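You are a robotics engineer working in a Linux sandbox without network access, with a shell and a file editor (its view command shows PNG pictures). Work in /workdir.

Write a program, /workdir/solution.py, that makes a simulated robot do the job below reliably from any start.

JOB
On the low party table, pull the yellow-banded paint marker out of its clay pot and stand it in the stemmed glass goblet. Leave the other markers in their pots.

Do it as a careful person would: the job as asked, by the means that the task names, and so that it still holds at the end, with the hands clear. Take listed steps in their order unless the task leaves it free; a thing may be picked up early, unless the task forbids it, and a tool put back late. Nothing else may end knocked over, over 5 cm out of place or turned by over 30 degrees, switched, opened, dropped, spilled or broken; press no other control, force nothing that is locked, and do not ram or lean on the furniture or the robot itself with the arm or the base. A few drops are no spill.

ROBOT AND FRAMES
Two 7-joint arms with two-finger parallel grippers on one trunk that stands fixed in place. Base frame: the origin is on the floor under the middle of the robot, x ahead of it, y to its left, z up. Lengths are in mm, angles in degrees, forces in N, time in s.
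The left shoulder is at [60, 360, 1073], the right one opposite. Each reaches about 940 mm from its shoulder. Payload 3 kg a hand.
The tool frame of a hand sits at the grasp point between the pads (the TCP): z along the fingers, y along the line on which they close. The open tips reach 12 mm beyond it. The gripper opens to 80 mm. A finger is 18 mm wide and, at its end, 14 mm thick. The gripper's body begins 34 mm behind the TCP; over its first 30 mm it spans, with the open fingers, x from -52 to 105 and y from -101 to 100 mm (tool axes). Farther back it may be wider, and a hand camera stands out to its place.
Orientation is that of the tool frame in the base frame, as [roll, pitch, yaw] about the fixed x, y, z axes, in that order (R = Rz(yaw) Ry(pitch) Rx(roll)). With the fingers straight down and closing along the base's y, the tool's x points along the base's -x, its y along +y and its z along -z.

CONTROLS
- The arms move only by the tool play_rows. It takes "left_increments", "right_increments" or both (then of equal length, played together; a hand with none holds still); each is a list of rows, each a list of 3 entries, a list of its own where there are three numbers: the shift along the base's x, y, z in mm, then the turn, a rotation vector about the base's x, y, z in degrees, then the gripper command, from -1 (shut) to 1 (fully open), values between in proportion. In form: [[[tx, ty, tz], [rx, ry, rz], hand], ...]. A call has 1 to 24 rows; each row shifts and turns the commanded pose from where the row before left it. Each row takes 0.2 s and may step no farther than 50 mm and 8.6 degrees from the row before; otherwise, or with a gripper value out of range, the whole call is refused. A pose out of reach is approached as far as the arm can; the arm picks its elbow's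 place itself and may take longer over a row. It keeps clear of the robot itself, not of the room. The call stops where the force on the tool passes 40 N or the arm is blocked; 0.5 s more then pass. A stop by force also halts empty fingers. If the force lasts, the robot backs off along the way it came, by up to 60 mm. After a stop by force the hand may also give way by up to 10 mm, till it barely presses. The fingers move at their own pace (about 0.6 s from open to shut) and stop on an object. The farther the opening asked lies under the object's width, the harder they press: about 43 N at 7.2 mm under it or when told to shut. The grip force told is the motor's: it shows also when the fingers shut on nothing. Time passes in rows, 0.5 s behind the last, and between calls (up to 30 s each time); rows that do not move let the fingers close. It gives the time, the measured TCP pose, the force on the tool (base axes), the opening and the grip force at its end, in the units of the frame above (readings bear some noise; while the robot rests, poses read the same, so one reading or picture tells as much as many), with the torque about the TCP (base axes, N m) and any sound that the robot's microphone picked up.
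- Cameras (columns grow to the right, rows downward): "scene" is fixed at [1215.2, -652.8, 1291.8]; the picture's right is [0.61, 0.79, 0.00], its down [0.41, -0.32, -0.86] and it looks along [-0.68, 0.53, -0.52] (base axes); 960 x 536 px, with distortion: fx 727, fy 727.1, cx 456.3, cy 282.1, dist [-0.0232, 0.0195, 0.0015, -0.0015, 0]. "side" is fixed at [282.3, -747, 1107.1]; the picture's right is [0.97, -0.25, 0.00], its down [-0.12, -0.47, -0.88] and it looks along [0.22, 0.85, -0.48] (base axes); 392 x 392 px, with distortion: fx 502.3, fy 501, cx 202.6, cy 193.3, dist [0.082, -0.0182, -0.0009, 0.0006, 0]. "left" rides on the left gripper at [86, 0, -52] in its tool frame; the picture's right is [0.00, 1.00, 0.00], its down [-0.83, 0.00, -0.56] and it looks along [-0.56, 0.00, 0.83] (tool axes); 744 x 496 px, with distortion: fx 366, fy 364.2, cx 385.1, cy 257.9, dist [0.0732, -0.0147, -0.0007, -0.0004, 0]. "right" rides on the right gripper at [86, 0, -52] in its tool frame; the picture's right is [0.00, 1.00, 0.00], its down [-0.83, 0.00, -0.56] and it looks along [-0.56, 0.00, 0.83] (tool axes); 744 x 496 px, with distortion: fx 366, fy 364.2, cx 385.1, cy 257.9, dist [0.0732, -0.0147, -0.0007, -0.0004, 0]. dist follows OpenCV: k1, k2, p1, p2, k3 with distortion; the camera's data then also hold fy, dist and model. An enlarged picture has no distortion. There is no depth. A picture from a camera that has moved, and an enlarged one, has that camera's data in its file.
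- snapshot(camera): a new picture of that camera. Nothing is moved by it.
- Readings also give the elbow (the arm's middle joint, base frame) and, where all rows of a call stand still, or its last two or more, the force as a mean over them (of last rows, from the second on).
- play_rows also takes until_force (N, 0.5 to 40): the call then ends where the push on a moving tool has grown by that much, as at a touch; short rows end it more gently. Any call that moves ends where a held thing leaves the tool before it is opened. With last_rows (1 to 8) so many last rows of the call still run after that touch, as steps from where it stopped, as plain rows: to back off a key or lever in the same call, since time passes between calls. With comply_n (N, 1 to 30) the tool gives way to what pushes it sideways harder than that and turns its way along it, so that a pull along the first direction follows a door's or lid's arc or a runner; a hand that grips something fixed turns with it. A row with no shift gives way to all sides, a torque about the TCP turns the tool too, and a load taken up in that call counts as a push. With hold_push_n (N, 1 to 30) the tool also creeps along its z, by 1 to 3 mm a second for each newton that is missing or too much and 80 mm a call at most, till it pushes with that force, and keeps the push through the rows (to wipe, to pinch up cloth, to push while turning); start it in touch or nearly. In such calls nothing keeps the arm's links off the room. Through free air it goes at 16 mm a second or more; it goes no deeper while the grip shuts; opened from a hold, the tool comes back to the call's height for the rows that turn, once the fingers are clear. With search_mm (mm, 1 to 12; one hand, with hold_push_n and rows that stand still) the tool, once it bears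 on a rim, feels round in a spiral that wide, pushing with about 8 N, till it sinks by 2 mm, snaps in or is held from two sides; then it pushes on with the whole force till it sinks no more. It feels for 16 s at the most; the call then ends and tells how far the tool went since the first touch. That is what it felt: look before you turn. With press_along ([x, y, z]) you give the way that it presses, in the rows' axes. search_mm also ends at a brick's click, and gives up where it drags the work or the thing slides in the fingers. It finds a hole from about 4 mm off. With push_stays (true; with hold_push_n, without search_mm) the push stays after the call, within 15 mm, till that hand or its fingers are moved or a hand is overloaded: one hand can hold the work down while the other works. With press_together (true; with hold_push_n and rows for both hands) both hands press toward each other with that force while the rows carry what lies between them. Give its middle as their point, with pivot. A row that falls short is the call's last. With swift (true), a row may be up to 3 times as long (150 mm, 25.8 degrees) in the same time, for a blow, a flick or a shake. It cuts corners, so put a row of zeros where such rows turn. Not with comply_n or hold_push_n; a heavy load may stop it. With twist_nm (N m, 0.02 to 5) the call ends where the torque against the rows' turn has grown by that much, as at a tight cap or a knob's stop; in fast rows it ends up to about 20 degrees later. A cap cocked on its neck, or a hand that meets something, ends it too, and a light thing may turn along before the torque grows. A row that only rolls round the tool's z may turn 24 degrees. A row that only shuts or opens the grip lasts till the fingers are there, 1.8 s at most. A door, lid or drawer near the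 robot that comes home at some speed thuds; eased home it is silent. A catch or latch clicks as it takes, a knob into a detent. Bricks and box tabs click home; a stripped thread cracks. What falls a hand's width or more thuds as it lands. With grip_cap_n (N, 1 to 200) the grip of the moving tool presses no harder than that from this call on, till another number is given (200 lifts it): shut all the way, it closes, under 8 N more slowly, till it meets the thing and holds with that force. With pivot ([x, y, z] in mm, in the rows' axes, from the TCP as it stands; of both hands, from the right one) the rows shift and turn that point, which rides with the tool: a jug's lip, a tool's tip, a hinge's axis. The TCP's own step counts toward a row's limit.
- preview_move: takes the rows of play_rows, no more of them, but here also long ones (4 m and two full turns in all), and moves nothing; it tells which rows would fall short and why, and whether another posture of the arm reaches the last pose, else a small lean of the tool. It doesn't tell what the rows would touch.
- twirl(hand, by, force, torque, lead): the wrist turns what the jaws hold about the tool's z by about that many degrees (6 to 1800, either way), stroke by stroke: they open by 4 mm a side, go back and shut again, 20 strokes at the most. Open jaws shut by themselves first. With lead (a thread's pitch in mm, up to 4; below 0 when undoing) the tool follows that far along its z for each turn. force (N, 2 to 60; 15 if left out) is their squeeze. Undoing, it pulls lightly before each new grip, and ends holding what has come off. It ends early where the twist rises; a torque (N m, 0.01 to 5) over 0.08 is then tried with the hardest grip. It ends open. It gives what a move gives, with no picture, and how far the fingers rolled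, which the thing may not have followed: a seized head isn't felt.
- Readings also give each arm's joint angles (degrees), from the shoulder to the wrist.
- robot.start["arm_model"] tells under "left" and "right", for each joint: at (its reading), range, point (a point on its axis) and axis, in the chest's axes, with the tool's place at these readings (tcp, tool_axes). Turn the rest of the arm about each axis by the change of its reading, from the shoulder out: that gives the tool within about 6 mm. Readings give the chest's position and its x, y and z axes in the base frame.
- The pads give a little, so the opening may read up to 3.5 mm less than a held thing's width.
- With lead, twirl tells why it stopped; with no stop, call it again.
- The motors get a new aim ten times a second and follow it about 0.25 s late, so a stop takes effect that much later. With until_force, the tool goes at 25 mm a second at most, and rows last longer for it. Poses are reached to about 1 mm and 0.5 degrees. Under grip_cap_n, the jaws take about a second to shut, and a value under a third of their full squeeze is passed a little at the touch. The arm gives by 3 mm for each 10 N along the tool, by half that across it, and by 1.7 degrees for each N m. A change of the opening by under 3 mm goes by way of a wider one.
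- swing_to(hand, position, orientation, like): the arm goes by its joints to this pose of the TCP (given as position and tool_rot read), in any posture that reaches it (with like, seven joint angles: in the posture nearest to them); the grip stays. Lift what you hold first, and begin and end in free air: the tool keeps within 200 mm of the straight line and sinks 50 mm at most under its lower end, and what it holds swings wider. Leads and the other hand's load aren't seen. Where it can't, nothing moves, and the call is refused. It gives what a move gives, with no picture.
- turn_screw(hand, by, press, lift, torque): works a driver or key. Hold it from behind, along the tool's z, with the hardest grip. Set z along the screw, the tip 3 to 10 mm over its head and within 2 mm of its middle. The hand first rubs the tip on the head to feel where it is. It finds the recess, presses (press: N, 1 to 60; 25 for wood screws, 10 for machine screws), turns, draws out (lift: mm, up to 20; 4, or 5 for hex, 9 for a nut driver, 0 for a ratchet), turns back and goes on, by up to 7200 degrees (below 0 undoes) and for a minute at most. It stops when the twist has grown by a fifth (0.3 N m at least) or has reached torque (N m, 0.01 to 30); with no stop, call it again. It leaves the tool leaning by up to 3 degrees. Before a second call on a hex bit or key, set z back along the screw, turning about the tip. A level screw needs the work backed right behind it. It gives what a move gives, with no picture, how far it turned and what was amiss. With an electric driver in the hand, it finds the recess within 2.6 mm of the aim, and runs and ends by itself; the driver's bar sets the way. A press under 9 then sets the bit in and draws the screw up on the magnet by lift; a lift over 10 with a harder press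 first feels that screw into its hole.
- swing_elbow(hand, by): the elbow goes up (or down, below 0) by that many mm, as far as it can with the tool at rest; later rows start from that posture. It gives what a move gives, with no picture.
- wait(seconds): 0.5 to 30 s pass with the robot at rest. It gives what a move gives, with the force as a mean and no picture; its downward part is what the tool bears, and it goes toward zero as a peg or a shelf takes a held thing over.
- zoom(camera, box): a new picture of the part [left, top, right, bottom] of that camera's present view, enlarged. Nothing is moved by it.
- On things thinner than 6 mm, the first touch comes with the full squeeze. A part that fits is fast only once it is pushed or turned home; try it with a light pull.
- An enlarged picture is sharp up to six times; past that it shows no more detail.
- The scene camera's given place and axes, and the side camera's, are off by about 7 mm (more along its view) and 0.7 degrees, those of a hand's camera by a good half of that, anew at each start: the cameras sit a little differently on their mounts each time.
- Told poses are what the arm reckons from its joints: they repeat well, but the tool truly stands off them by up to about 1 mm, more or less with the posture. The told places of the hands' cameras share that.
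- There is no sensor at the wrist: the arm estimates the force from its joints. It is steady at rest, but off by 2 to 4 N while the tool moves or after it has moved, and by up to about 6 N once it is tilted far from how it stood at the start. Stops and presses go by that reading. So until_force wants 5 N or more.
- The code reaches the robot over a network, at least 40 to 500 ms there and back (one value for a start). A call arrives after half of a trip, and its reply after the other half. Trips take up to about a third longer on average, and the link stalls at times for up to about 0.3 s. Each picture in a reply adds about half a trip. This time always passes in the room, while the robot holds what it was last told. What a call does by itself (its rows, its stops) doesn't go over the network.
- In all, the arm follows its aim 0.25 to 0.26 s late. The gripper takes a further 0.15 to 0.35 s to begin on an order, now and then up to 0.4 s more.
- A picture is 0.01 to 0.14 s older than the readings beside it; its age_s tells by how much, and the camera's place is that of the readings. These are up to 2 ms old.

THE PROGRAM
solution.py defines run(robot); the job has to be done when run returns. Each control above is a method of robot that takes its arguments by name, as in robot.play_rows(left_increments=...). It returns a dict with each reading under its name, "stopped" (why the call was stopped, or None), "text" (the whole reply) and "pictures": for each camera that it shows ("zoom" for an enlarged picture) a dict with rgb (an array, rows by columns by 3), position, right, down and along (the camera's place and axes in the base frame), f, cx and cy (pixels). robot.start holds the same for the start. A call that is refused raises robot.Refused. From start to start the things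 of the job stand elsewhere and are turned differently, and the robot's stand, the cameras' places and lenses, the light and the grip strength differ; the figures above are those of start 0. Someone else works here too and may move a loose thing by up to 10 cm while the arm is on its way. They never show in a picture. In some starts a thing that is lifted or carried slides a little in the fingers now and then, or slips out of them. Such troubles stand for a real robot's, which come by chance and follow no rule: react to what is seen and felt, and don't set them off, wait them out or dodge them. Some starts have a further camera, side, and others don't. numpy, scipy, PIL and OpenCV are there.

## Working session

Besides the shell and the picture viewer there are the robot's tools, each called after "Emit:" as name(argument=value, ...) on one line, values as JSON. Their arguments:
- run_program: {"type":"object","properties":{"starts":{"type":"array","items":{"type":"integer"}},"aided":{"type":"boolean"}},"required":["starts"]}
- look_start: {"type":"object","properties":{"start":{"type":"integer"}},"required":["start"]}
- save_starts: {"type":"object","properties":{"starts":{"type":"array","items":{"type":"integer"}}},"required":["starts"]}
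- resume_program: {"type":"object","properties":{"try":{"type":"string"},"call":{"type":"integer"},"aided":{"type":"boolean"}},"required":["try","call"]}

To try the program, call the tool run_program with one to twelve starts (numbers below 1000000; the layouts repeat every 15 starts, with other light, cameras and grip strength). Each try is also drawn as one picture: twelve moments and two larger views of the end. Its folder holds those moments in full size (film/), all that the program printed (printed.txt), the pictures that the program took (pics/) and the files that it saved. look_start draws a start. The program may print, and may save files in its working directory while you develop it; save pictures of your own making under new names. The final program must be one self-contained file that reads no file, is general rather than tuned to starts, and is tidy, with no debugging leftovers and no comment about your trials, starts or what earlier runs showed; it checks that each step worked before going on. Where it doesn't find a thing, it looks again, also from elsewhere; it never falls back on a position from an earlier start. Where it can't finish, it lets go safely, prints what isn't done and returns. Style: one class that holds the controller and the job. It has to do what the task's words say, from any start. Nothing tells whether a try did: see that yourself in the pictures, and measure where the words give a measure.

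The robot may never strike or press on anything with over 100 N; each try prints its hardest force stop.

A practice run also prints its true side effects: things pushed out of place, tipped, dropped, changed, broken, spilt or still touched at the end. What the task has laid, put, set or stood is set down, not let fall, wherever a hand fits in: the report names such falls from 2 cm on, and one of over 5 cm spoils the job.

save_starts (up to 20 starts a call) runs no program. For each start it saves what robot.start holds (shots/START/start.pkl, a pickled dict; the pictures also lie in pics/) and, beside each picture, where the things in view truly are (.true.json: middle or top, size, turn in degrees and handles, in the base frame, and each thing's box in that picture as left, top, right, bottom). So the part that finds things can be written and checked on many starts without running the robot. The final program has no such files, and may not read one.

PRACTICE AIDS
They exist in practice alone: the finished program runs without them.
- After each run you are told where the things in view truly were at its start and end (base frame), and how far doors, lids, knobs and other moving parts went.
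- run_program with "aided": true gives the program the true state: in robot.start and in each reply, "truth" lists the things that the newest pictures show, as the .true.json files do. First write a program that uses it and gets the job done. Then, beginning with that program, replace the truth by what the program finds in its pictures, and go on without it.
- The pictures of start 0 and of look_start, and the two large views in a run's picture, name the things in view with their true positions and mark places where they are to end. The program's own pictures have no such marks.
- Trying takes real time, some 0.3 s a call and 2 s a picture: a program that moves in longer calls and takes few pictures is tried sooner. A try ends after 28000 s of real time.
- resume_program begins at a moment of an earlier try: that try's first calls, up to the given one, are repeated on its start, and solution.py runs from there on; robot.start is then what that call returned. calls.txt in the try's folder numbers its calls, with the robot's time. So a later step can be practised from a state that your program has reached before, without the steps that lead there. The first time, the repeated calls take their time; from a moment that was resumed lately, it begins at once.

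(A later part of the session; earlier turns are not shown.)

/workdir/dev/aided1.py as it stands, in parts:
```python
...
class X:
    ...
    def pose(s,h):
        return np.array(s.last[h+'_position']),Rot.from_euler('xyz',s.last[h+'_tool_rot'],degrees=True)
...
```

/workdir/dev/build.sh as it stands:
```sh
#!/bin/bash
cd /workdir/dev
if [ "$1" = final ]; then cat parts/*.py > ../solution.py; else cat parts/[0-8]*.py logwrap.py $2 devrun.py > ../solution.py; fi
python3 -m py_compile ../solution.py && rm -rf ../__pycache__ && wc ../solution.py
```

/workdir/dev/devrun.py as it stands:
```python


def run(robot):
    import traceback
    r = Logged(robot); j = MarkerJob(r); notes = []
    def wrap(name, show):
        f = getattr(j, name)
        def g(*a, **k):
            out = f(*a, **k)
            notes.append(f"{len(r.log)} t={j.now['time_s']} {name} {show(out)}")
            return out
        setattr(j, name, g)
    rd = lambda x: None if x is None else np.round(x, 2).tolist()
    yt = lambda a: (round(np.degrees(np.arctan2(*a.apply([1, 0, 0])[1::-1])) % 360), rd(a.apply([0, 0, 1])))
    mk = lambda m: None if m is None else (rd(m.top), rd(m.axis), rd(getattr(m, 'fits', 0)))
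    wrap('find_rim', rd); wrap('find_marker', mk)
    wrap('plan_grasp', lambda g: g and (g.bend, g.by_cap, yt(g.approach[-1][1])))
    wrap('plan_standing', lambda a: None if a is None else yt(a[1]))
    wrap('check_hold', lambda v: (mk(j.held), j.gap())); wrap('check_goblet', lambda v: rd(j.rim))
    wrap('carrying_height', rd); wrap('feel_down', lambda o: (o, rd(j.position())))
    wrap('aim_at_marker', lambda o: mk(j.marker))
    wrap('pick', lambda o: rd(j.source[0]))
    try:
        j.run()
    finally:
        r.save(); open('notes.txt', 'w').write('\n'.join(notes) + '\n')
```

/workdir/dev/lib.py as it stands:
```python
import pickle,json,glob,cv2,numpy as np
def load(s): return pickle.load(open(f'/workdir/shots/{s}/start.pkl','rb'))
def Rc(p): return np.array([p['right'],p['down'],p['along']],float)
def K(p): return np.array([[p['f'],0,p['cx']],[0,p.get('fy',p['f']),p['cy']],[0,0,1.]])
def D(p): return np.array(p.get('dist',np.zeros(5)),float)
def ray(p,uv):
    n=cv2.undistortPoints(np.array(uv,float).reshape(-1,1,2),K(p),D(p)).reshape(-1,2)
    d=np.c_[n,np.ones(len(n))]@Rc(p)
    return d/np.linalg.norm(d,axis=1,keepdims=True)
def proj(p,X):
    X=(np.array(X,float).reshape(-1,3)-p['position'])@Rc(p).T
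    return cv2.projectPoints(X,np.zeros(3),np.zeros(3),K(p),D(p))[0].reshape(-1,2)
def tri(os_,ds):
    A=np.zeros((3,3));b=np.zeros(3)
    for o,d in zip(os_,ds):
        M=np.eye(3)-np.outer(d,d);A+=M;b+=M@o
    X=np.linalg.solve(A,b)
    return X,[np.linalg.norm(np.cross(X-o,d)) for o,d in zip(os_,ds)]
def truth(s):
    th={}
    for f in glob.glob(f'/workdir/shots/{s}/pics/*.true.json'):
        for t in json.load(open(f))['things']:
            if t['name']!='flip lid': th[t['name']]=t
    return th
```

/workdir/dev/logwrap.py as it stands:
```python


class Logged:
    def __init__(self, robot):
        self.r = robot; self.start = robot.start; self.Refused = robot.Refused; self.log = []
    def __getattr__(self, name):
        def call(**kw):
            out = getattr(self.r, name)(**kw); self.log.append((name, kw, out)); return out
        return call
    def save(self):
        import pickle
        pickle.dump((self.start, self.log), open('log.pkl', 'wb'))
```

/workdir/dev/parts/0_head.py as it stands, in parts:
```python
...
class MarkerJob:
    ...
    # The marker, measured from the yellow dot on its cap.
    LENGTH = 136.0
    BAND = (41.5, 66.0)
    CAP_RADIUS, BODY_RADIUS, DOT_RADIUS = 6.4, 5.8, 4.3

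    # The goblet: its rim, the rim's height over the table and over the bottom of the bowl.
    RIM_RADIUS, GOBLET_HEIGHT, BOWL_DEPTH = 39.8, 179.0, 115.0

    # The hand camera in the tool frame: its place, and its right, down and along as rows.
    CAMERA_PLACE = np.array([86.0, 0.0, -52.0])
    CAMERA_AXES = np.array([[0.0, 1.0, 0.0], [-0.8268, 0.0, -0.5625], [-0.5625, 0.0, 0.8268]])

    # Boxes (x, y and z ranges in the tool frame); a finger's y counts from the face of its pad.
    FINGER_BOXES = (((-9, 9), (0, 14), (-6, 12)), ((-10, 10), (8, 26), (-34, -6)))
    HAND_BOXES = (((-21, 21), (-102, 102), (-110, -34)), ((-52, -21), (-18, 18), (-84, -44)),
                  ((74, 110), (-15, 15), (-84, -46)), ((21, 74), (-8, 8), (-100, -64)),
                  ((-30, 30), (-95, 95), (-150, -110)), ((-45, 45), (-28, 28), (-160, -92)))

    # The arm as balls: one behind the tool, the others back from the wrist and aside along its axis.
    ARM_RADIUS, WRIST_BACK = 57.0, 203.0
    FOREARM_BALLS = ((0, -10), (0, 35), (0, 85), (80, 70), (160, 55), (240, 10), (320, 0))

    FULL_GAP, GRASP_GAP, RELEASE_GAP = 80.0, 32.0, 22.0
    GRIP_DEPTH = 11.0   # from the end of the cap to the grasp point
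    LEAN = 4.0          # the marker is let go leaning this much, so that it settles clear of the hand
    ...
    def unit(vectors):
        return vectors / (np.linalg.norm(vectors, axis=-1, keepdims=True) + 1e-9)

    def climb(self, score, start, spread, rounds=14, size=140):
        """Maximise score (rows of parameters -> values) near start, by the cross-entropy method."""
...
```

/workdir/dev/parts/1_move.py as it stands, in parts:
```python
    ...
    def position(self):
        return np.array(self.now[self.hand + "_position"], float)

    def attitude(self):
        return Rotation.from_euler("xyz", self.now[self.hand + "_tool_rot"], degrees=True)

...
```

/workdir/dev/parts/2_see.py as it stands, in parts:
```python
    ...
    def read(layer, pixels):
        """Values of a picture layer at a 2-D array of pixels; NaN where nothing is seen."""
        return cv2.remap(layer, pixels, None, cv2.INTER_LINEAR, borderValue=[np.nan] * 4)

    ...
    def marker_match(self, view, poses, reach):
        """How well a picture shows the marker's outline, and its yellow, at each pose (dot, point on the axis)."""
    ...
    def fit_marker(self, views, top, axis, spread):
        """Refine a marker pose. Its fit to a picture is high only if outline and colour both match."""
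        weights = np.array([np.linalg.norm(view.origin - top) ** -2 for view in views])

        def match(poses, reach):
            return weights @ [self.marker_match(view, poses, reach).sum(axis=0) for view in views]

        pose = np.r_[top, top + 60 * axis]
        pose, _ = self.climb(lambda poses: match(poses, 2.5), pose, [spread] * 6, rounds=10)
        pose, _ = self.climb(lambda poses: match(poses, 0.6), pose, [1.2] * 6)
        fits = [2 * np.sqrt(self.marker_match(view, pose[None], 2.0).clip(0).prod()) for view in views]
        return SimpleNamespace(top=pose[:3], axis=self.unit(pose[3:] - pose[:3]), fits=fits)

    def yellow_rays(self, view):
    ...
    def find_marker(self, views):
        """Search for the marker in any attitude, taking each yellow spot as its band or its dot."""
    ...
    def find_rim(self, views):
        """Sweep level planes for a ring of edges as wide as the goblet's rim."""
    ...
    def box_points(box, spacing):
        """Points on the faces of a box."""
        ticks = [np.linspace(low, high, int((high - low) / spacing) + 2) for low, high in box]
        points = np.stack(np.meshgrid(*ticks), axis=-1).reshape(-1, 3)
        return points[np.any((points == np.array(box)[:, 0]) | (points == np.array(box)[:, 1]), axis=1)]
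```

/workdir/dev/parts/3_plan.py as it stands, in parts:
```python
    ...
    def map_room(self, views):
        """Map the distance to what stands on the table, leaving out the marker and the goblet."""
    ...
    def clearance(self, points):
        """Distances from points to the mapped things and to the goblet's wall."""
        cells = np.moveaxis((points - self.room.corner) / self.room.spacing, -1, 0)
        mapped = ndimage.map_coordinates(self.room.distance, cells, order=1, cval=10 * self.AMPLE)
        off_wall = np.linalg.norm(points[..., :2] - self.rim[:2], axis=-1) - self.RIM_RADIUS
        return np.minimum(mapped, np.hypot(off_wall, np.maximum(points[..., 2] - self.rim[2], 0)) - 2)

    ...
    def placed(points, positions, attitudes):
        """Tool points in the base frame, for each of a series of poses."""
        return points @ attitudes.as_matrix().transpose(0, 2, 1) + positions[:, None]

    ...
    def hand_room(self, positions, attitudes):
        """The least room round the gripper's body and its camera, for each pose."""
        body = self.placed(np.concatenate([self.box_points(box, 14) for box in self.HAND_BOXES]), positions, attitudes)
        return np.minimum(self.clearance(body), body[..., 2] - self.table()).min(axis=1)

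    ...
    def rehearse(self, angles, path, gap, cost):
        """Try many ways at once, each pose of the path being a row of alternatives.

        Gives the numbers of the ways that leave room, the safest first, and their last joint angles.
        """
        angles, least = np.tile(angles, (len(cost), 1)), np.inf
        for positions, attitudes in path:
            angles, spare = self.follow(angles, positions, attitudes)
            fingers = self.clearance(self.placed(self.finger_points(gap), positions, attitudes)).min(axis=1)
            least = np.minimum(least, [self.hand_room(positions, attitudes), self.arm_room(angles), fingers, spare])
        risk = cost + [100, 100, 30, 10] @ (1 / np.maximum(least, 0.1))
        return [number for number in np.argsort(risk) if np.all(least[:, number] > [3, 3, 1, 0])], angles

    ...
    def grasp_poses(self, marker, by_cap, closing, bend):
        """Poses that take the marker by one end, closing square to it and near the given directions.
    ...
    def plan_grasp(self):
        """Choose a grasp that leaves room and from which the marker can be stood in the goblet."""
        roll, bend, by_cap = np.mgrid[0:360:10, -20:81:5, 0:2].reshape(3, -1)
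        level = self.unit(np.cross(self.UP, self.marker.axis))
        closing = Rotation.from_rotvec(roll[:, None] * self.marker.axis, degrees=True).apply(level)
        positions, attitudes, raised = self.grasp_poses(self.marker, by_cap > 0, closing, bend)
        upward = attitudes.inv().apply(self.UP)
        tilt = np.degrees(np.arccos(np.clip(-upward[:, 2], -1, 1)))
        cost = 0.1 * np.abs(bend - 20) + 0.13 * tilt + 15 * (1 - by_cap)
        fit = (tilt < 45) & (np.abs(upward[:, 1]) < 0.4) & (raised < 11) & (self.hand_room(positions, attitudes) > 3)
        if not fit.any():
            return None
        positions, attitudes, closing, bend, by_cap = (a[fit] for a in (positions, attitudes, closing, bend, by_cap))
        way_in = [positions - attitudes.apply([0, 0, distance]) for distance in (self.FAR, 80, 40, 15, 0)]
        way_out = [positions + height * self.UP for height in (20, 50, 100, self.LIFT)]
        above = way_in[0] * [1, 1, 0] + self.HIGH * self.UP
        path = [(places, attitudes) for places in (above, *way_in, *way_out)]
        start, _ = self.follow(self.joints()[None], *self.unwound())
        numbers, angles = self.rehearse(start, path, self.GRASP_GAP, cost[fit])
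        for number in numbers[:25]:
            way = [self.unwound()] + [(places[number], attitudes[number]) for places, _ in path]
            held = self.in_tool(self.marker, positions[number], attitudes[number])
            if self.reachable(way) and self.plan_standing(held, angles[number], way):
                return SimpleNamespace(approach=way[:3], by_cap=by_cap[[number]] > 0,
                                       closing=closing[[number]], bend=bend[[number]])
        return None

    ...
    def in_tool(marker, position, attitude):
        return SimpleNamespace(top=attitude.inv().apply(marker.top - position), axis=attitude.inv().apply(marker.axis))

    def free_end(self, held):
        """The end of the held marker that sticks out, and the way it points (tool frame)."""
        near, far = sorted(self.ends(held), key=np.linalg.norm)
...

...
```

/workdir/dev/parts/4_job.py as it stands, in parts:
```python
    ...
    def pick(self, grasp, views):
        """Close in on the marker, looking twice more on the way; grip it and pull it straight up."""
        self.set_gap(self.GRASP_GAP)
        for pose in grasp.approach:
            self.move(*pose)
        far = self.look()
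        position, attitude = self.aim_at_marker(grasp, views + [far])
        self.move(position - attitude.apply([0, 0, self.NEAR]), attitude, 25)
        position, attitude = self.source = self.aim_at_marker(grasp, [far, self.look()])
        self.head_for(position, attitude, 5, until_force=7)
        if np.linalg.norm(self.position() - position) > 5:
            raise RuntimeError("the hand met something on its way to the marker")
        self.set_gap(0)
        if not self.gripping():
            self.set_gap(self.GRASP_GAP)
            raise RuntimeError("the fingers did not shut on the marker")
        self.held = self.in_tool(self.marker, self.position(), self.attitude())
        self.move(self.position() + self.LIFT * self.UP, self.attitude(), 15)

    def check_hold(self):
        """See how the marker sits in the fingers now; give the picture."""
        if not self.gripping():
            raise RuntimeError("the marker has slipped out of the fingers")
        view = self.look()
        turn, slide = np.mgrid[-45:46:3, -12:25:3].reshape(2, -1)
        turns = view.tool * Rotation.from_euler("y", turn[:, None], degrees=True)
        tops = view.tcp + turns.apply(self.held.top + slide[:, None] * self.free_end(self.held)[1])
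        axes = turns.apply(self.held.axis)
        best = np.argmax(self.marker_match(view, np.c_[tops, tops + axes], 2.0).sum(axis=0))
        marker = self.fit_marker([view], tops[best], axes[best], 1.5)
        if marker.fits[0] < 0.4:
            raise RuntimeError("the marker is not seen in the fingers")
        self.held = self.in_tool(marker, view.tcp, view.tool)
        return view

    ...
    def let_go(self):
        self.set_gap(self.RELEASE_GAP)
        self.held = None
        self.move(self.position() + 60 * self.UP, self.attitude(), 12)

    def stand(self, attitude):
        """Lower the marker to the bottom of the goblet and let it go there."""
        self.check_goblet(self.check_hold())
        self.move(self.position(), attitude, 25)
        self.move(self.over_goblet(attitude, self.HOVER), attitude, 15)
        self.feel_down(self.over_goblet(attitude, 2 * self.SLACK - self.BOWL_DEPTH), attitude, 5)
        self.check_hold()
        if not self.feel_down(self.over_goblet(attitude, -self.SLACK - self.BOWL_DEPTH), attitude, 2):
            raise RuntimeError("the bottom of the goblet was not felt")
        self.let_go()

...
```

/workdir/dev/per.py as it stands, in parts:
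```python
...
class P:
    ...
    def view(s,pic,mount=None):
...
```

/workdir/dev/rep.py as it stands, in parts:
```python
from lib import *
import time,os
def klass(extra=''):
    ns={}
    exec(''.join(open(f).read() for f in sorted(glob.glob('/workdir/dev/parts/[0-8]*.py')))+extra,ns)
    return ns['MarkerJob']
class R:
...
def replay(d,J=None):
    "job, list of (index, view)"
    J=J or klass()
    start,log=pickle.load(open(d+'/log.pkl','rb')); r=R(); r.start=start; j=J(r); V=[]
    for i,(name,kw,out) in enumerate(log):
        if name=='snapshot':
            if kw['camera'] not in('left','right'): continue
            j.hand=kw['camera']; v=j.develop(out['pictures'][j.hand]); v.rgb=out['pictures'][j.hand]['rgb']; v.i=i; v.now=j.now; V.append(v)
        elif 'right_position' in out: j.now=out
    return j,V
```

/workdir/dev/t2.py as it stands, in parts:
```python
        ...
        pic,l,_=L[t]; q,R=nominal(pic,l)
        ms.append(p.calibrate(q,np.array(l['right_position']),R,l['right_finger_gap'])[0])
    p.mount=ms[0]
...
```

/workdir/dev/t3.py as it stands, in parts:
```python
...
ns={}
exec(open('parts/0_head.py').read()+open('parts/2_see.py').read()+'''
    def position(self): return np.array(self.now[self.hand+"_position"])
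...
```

View /workdir/dev/a.png

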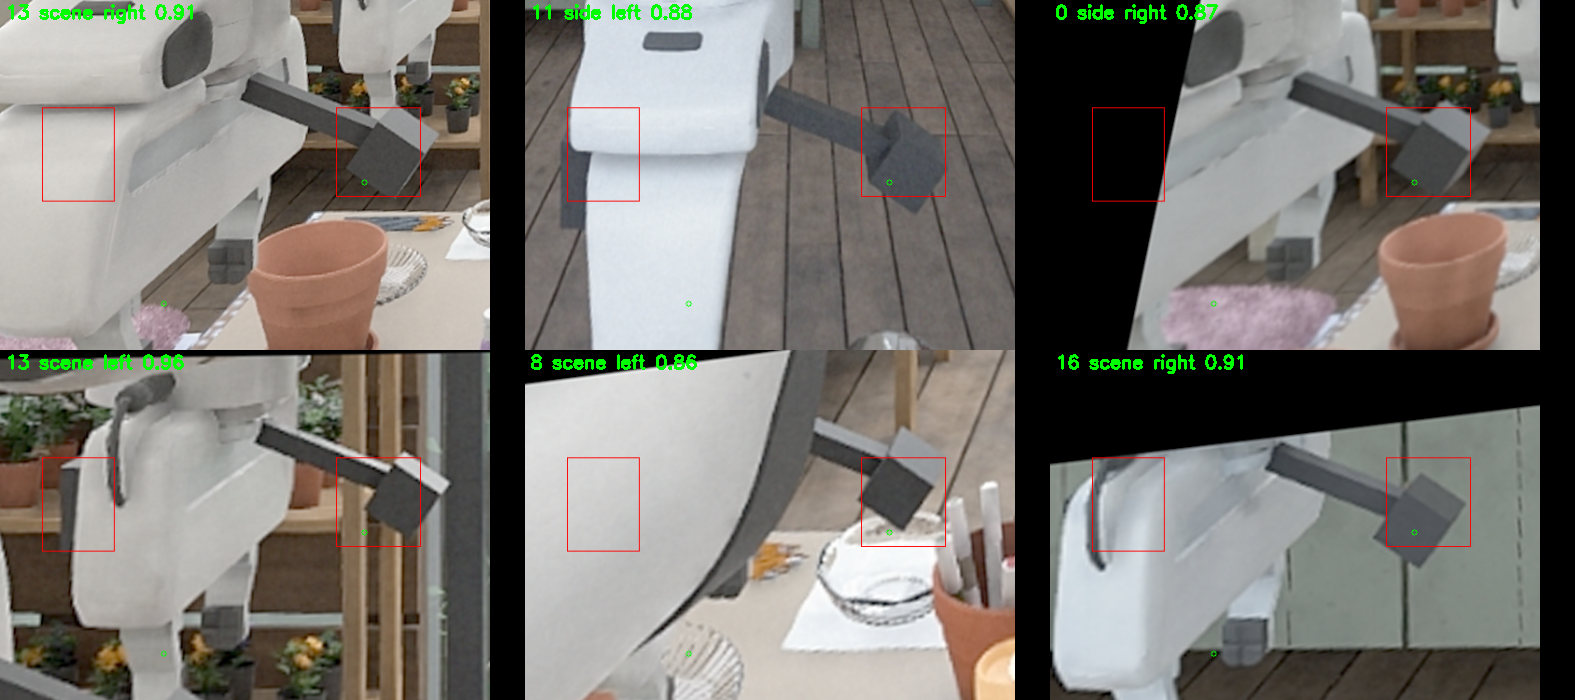

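```bash
cd /workdir/dev; python3 - <<'EOF'
p='parts/0_head.py'; s=open(p).read()
s=s.replace('''                  ((74, 110), (-15, 15), (-84, -46)), ((21, 74), (-8, 8), (-100, -64)),
                  ((-30, 30), (-95, 95), (-150, -110)), ((-45, 45), (-28, 28), (-160, -92)))''','''                  ((21, 80), (-8, 8), (-100, -64)), ((-30, 30), (-95, 95), (-150, -110)),
                  ((-45, 45), (-28, 28), (-160, -92)))''')
s=s.replace('''    # The hand camera in the tool frame: its place, and its right, down and along as rows.
''','''    # The hand camera in the tool frame: its place, its right, down and along, and its housing in those.
''').replace('''0.0, 0.8268]])
''','''0.0, 0.8268]])
    CAMERA_BOX = ((-14, 14), (-14, 14), (-27, 1))
''')
s=s.replace("        self.held = None\n","        self.gripped = self.held = None\n")
open(p,'w').write(s)
p='parts/3_plan.py'; s=open(p).read()
s=s.replace('''        body = self.placed(np.concatenate([self.box_points(box, 14) for box in self.HAND_BOXES]), positions, attitudes)
''','''        camera = self.CAMERA_PLACE + self.box_points(self.CAMERA_BOX, 10) @ self.CAMERA_AXES
        body = np.concatenate([camera] + [self.box_points(box, 14) for box in self.HAND_BOXES])
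        body = self.placed(body, positions, attitudes)
''')
open(p,'w').write(s)
p='parts/2_see.py'; s=open(p).read()
s=s.replace('''        fits = [2 * np.sqrt(self.marker_match(view, pose[None], 2.0).clip(0).prod()) for view in views]
        return SimpleNamespace(top=pose[:3], axis=self.unit(pose[3:] - pose[:3]), fits=fits)
''','''        return self.marker_at(pose, views)

    def marker_at(self, pose, views):
        """The marker at a pose. Its fit to a picture is high only if outline and colour both match."""
        fits = [2 * np.sqrt(self.marker_match(view, pose[None], 2.0).clip(0).prod()) for view in views]
        return SimpleNamespace(top=pose[:3], axis=self.unit(pose[3:] - pose[:3]), fits=fits)

    def fit_held(self, view):
        """Find the marker in the fingers, where it may have swivelled and slid since it was gripped."""
        def poses(changes):
            turn, slide, aside = changes.T
            turns = view.tool * Rotation.from_euler("y", turn[:, None], degrees=True)
            tops = view.tcp + turns.apply(self.gripped.top + np.outer(slide, self.gripped.axis) + np.outer(aside, [0, 1, 0]))
            return np.c_[tops, tops + turns.apply(self.gripped.axis)]

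        def match(changes, reach):
            return self.marker_match(view, poses(changes), reach).sum(axis=0) - 0.002 * np.abs(changes[:, 0])

        grid = np.mgrid[-60:61:2, -24:25:2, 0:1].reshape(3, -1).T
        change = grid[np.argmax(match(grid, 1.5))]
        change, _ = self.climb(lambda changes: match(changes, 0.6), change, [1.5, 1.5, 0.5])
        return self.marker_at(poses(change[None])[0], [view])
''').replace('"""Refine a marker pose. Its fit to a picture is high only if outline and colour both match."""','"""Refine a marker pose; the nearer pictures count for more."""')
open(p,'w').write(s)
p='parts/4_job.py'; s=open(p).read()
a=s.index('        turn, slide = np.mgrid'); b=s.index('        if marker.fits[0] < 0.4')
s=s[:a]+'        marker = self.fit_held(view)\n'+s[b:]
s=s.replace('''        self.held = self.in_tool(self.marker, self.position(), self.attitude())
''','''        seen = self.in_tool(self.marker, self.position(), self.attitude())
        between_pads = np.array([1, 0, 1])
        self.held = self.gripped = SimpleNamespace(top=seen.top * between_pads, axis=self.unit(seen.axis * between_pads))
''')
s=s.replace('''attitude, 5)
        self.check_hold()
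''','''attitude, 5)
''')
open(p,'w').write(s)
EOF
cat > t11.py <<'EOF'
from rep import *
import sys
from types import SimpleNamespace as NS
for d in sys.argv[1:]:
    j,V=replay(d); _,log=pickle.load(open(d+'/log.pkl','rb'))
    if V[7].now['right_finger_gap']<20 or V[8].now['right_finger_gap']>20: continue
    j.rim=j.find_rim(V[:6]); m=j.find_marker(V[:6]); m=j.fit_marker(V[:7],m.top,m.axis,3); m=j.fit_marker(V[6:8],m.top,m.axis,3)
    j.now=[o for n,k,o in log if o.get('right_finger_gap',80)<20][0]; g=j.in_tool(m,j.position(),j.attitude()); 
    print(d[8:],g.top.round(1),g.axis.round(2),'tip',j.free_end(g)[0].round(1))
    j.gripped=NS(top=g.top*[1,0,1],axis=j.unit(g.axis*[1,0,1]))
    out=[]
    for v in V[8:]:
        if v.now['right_finger_gap']<20:
            f=j.fit_held(v); h=j.in_tool(f,v.tcp,v.tool); out.append(f'{j.free_end(h)[0][::2].round().astype(int)}{f.fits[0]:.2f}')
    print('    ',*out)
EOF
python3 t11.py ../runs/007_start1{01,12} ../runs/008_*; python3 t8.py ../runs/008_* | grep runs
```

```text
007_start101 [-5.5  0.4 -9.1] [ 0.5  -0.    0.86] tip [ 62.8   0.3 108.5]
     [ 62 109]0.69 [ 61 110]0.65 [ 61 110]0.63 [ 61 110]0.71 [ 63 109]0.72 [ 61 110]0.71 [ 62 109]0.72 [ 62 109]0.68 [ 62 109]0.68 [ 62 109]0.71 [ 61 110]0.68
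007_start112 [ -5.8   0.3 -10.3] [ 0.5  -0.    0.87] tip [ 6.200e+01 -1.000e-01  1.076e+02]
     [ 60 110]0.68 [ 62 109]0.71 [ 60 110]0.66
008_start100 [-5.8  0.2 -8.9] [ 0.57 -0.    0.82] tip [ 71.9  -0.4 102.7]
     [ 72 104]0.70 [ 72 104]0.66 [ 49 119]0.40 [ 67 106]0.56 [ 67 106]0.59 [ 67 106]0.61 [ 67 106]0.61 [ 67 106]0.63 [ 68 106]0.59 [ 67 106]0.60 [ 69 105]0.47 [ 64 108]0.42
008_start203 [ -5.7   0.6 -10.1] [0.5  0.   0.87] tip [ 62.3   0.9 107.7]
     [ 60 109]0.68 [ 61 109]0.65 [ 55 112]0.49
008_start317 [-5.6 -0.4 -9.2] [ 0.5  -0.    0.87] tip [ 62.5  -0.7 108.5]
     [ 62 109]0.71 [ 58 112]0.60 [ 58 112]0.53
008_start428 [-6.7 -0.2 -8.6] [ 0.57 -0.    0.82] tip [ 71.3  -0.4 102.8]
     [ 73 102]0.69 [ 73 103]0.63 [ 67 107]0.48
008_start549 [-2.9  0.8 -9.5] [0.34 0.   0.94] tip [ 43.2   0.9 118.4]
     [ 43 119]0.83 [ 43 119]0.74 [ 44 118]0.60
008_start664 [-5.5 -0.2 -9.8] [ 0.5  -0.    0.87] tip [ 62.5  -0.6 107.9]
     [ 59 112]0.67 [ 62 109]0.71 [ 62 109]0.51
../runs/008_start100 0.7 [35] (341, array([-0.5 , -0.08, -0.86])) (300, array([-0.26,  0.45, -0.86]))
../runs/008_start203 0.9 [35] (331, array([-0.47,  0.02, -0.88])) (315, array([-0.36,  0.36, -0.86]))
../runs/008_start317 0.8 [35] (330, array([-0.46,  0.02, -0.89])) (315, array([-0.36,  0.36, -0.86]))
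../runs/008_start428 0.7 [35] (343, array([-0.5 , -0.09, -0.86])) (315, array([-0.36,  0.36, -0.86]))
../runs/008_start549 0.8 [20] (305, array([-0.13,  0.05, -0.99])) (300, array([-0.2 ,  0.35, -0.91]))
../runs/008_start664 0.7 [30] (342, array([-0.42, -0.12, -0.9 ])) (330, array([-0.48,  0.28, -0.83]))
```

```bash
cd /workdir/dev; cat > t12.py <<'EOF'
from rep import *
import sys
from scipy.spatial.transform import Rotation
for d in sys.argv[1:]:
    j,V=replay(d); V=V[:6]; j.now=V[-1].now; j.rim=j.find_rim(V); j.marker=j.find_marker(V); j.map_room(V); print(d,j.marker.top.round(1))
    roll,bend=np.mgrid[120:190:10,15:36:5].reshape(2,-1)
    level=j.unit(np.cross(j.UP,j.marker.axis)); closing=Rotation.from_rotvec(roll[:,None]*j.marker.axis,degrees=True).apply(level)
    P,A,_=j.grasp_poses(j.marker,roll>=0,closing,bend); back=-A.apply([0,0,1])
    parts=[j.CAMERA_PLACE + j.box_points(j.CAMERA_BOX, 10) @ j.CAMERA_AXES]+[j.box_points(b,14) for b in j.HAND_BOXES]; nm='CBRKL7'
    def room(sh): return np.array([np.min([j.clearance(j.placed(p,P+s,A)).min(1) for s in sh],0) for p in parts])
    t=room([back*k for k in(0,15,40,80,140)]); v=room([j.UP*k for k in(20,50,100)])
    yaw=np.degrees(np.arctan2(A.apply([1,0,0])[:,1],A.apply([1,0,0])[:,0]))%360
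    for r in range(7): print(int(yaw[5*r+2]),' | '.join(f'{t[:,i].min():3.0f}{nm[t[:,i].argmin()]}{v[:,i].min():3.0f}{nm[v[:,i].argmin()]}' for i in range(5*r,5*r+5)))
EOF
python3 t12.py ../runs/008_start{100,317,549}
```

```text
../runs/008_start100 [457.6 -49.4 537.5]
343   0R  0R |   5R  5R |  10R 10R |  15R 15R |  20K 20R
334   4R  4R |   7R  7R |  12R 12R |  17R 17R |  21K 22R
325   5R  5R |   9R  9R |  13R 13R |  18R 18R |  17C 22C
316   4R  4R |   7R  7R |  11C 12R |   4C 17R |   0C 12C
306   1R  1R |   5R  5R |  10R 10R |   2C 15R |   0C 12C
297   0R  0R |   4R  4R |   8R  8R |   2C 12R |   0C 12C
288   27  27 |   6R  6R |   8R  8R |   4C 11R |   0C 14C
../runs/008_start317 [506.7 -98.4 539.4]
341   2R  2R |   7R  7R |  12R 12R |  17R 17R |  19B 22R
332   5R  5R |   8R  8R |  13R 13R |  18R 18R |  23R 23R
323   6R  6R |  10R 10R |  15R 15R |  19R 19R |  19C 24R
314   5R  5R |   8R  8R |  13R 13R |   7C 18R |   2C 17C
305   2R  2R |   6R  6R |  10R 10R |   6C 15R |   1C 17C
295   2R  2R |   5R  5R |   9R  9R |   6C 13R |   0C 17C
286   37  47 |   9R  9R |  10R 10R |   8C 13R |   2C 16R
../runs/008_start549 [507.3 -99.4 538.6]
341  10R 10R |  14R 14R |  18R 18R |  11B 20B |   4B 14B
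331  10R 10R |  14R 14R |  11B 18B |   6B 14B |   3B 10B
322  12R 12R |  14B 16R |  12B 16B |  12B 15B |  11B 15B
313  14R 14R |  18R 18R |  14C 22B |   5C 22B |   0C 15C
304  13R 13R |  17R 17R |  14C 22R |   4C 24C |   0C 15C
294  11R 11R |  15R 15R |  14C 20R |   6C 25R |   1C 16C
285  10R 10R |  14R 14R |  17C 18R |   8C 22R |   3C 18C
```

```bash
cd /workdir/dev; cat > t13.py <<'EOF'
from rep import *
import rep,sys
src=''.join(open(f).read() for f in sorted(glob.glob('/workdir/dev/parts/[0-8]*.py')))
src=src.replace("        return [number for number in np.argsort(risk)","""        for n in np.argsort(risk)[:4]:
            a=path[-1][1][n]; print(round(np.degrees(np.arctan2(*a.apply([1, 0, 0])[1::-1])) % 360), round(np.degrees(np.arccos(-a.apply([0, 0, 1])[2]))), least[:,n].round(), cost[n].round(1), risk[n].round(1), end=' | ')
        print()
        return [number for number in np.argsort(risk)""")
ns={}; exec(src,ns)
for d in sys.argv[1:]:
    j,V=replay(d,ns['MarkerJob']); V=V[:6]; j.now=V[-1].now; j.rim=j.find_rim(V); j.marker=j.find_marker(V); j.map_room(V); print(d); j.plan_grasp()
EOF
python3 t13.py ../runs/008_start{100,317} ../runs/007_start112
```

```text
../runs/008_start100
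341 30 [20. 68. 11. 22.] 5.4 15.1 | 325 21 [18. 65.  7. 27.] 3.8 15.4 | 333 28 [21. 69.  8. 24.] 5.1 15.5 | 334 23 [17. 65.  8. 26.] 4.0 15.8 | 
300 31 [ 26. 133.   5.  13.] 2.9 13.9 | 315 31 [ 26. 133.   5.   9.] 2.6 13.9 | 300 39 [ 22. 134.   6.   9.] 2.9 14.1 | 285 31 [ 26. 116.   5.  15.] 3.1 14.1 | 
../runs/008_start317
330 28 [23. 68. 13. 27.] 5.1 13.5 | 323 21 [19. 57. 11. 30.] 3.7 13.6 | 332 23 [18. 60. 13. 29.] 4.0 14.0 | 341 26 [17. 62. 15. 27.] 4.3 14.3 | 
315 31 [ 26. 133.   5.  15.] 2.4 13.3 | 300 31 [ 26. 125.   5.  19.] 2.7 13.4 | 300 39 [ 22. 134.   6.  16.] 2.7 13.5 | 330 31 [ 26. 133.   5.   8.] 2.2 13.8 | 
../runs/007_start112
327 21 [15. 66.  8. 22.] 3.7 16.0 | 345 26 [14. 61. 13. 17.] 4.3 16.1 | 318 14 [13. 55.  8. 24.] 2.4 16.3 | 337 19 [12. 61. 10. 22.] 3.0 16.3 | 
285 34 [ 25. 121.   7.  10.] 2.9 12.9 | 270 34 [25. 93.  7. 13.] 3.1 13.2 | 255 34 [25. 66.  7. 14.] 3.4 13.8 | 285 26 [ 29. 112.   5.  10.] 2.8 14.1 | 
```

```bash
cd /workdir/dev; sed -i 's/cost = 0.1 \* np.abs(bend - 20) + 0.13 \* tilt + 15/cost = 0.008 * (bend - 20) ** 2 + 0.005 * tilt ** 2 + 15/' parts/3_plan.py; grep -n "cost = " parts/3_plan.py; ./build.sh dev
```

```text
132:        cost = 0.008 * (bend - 20) ** 2 + 0.005 * tilt ** 2 + 15 * (1 - by_cap)
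173:        cost = 0.5 * np.abs(lean) + (attitudes * present.inv()).magnitude()
  829  5045 44585 ../solution.py
```

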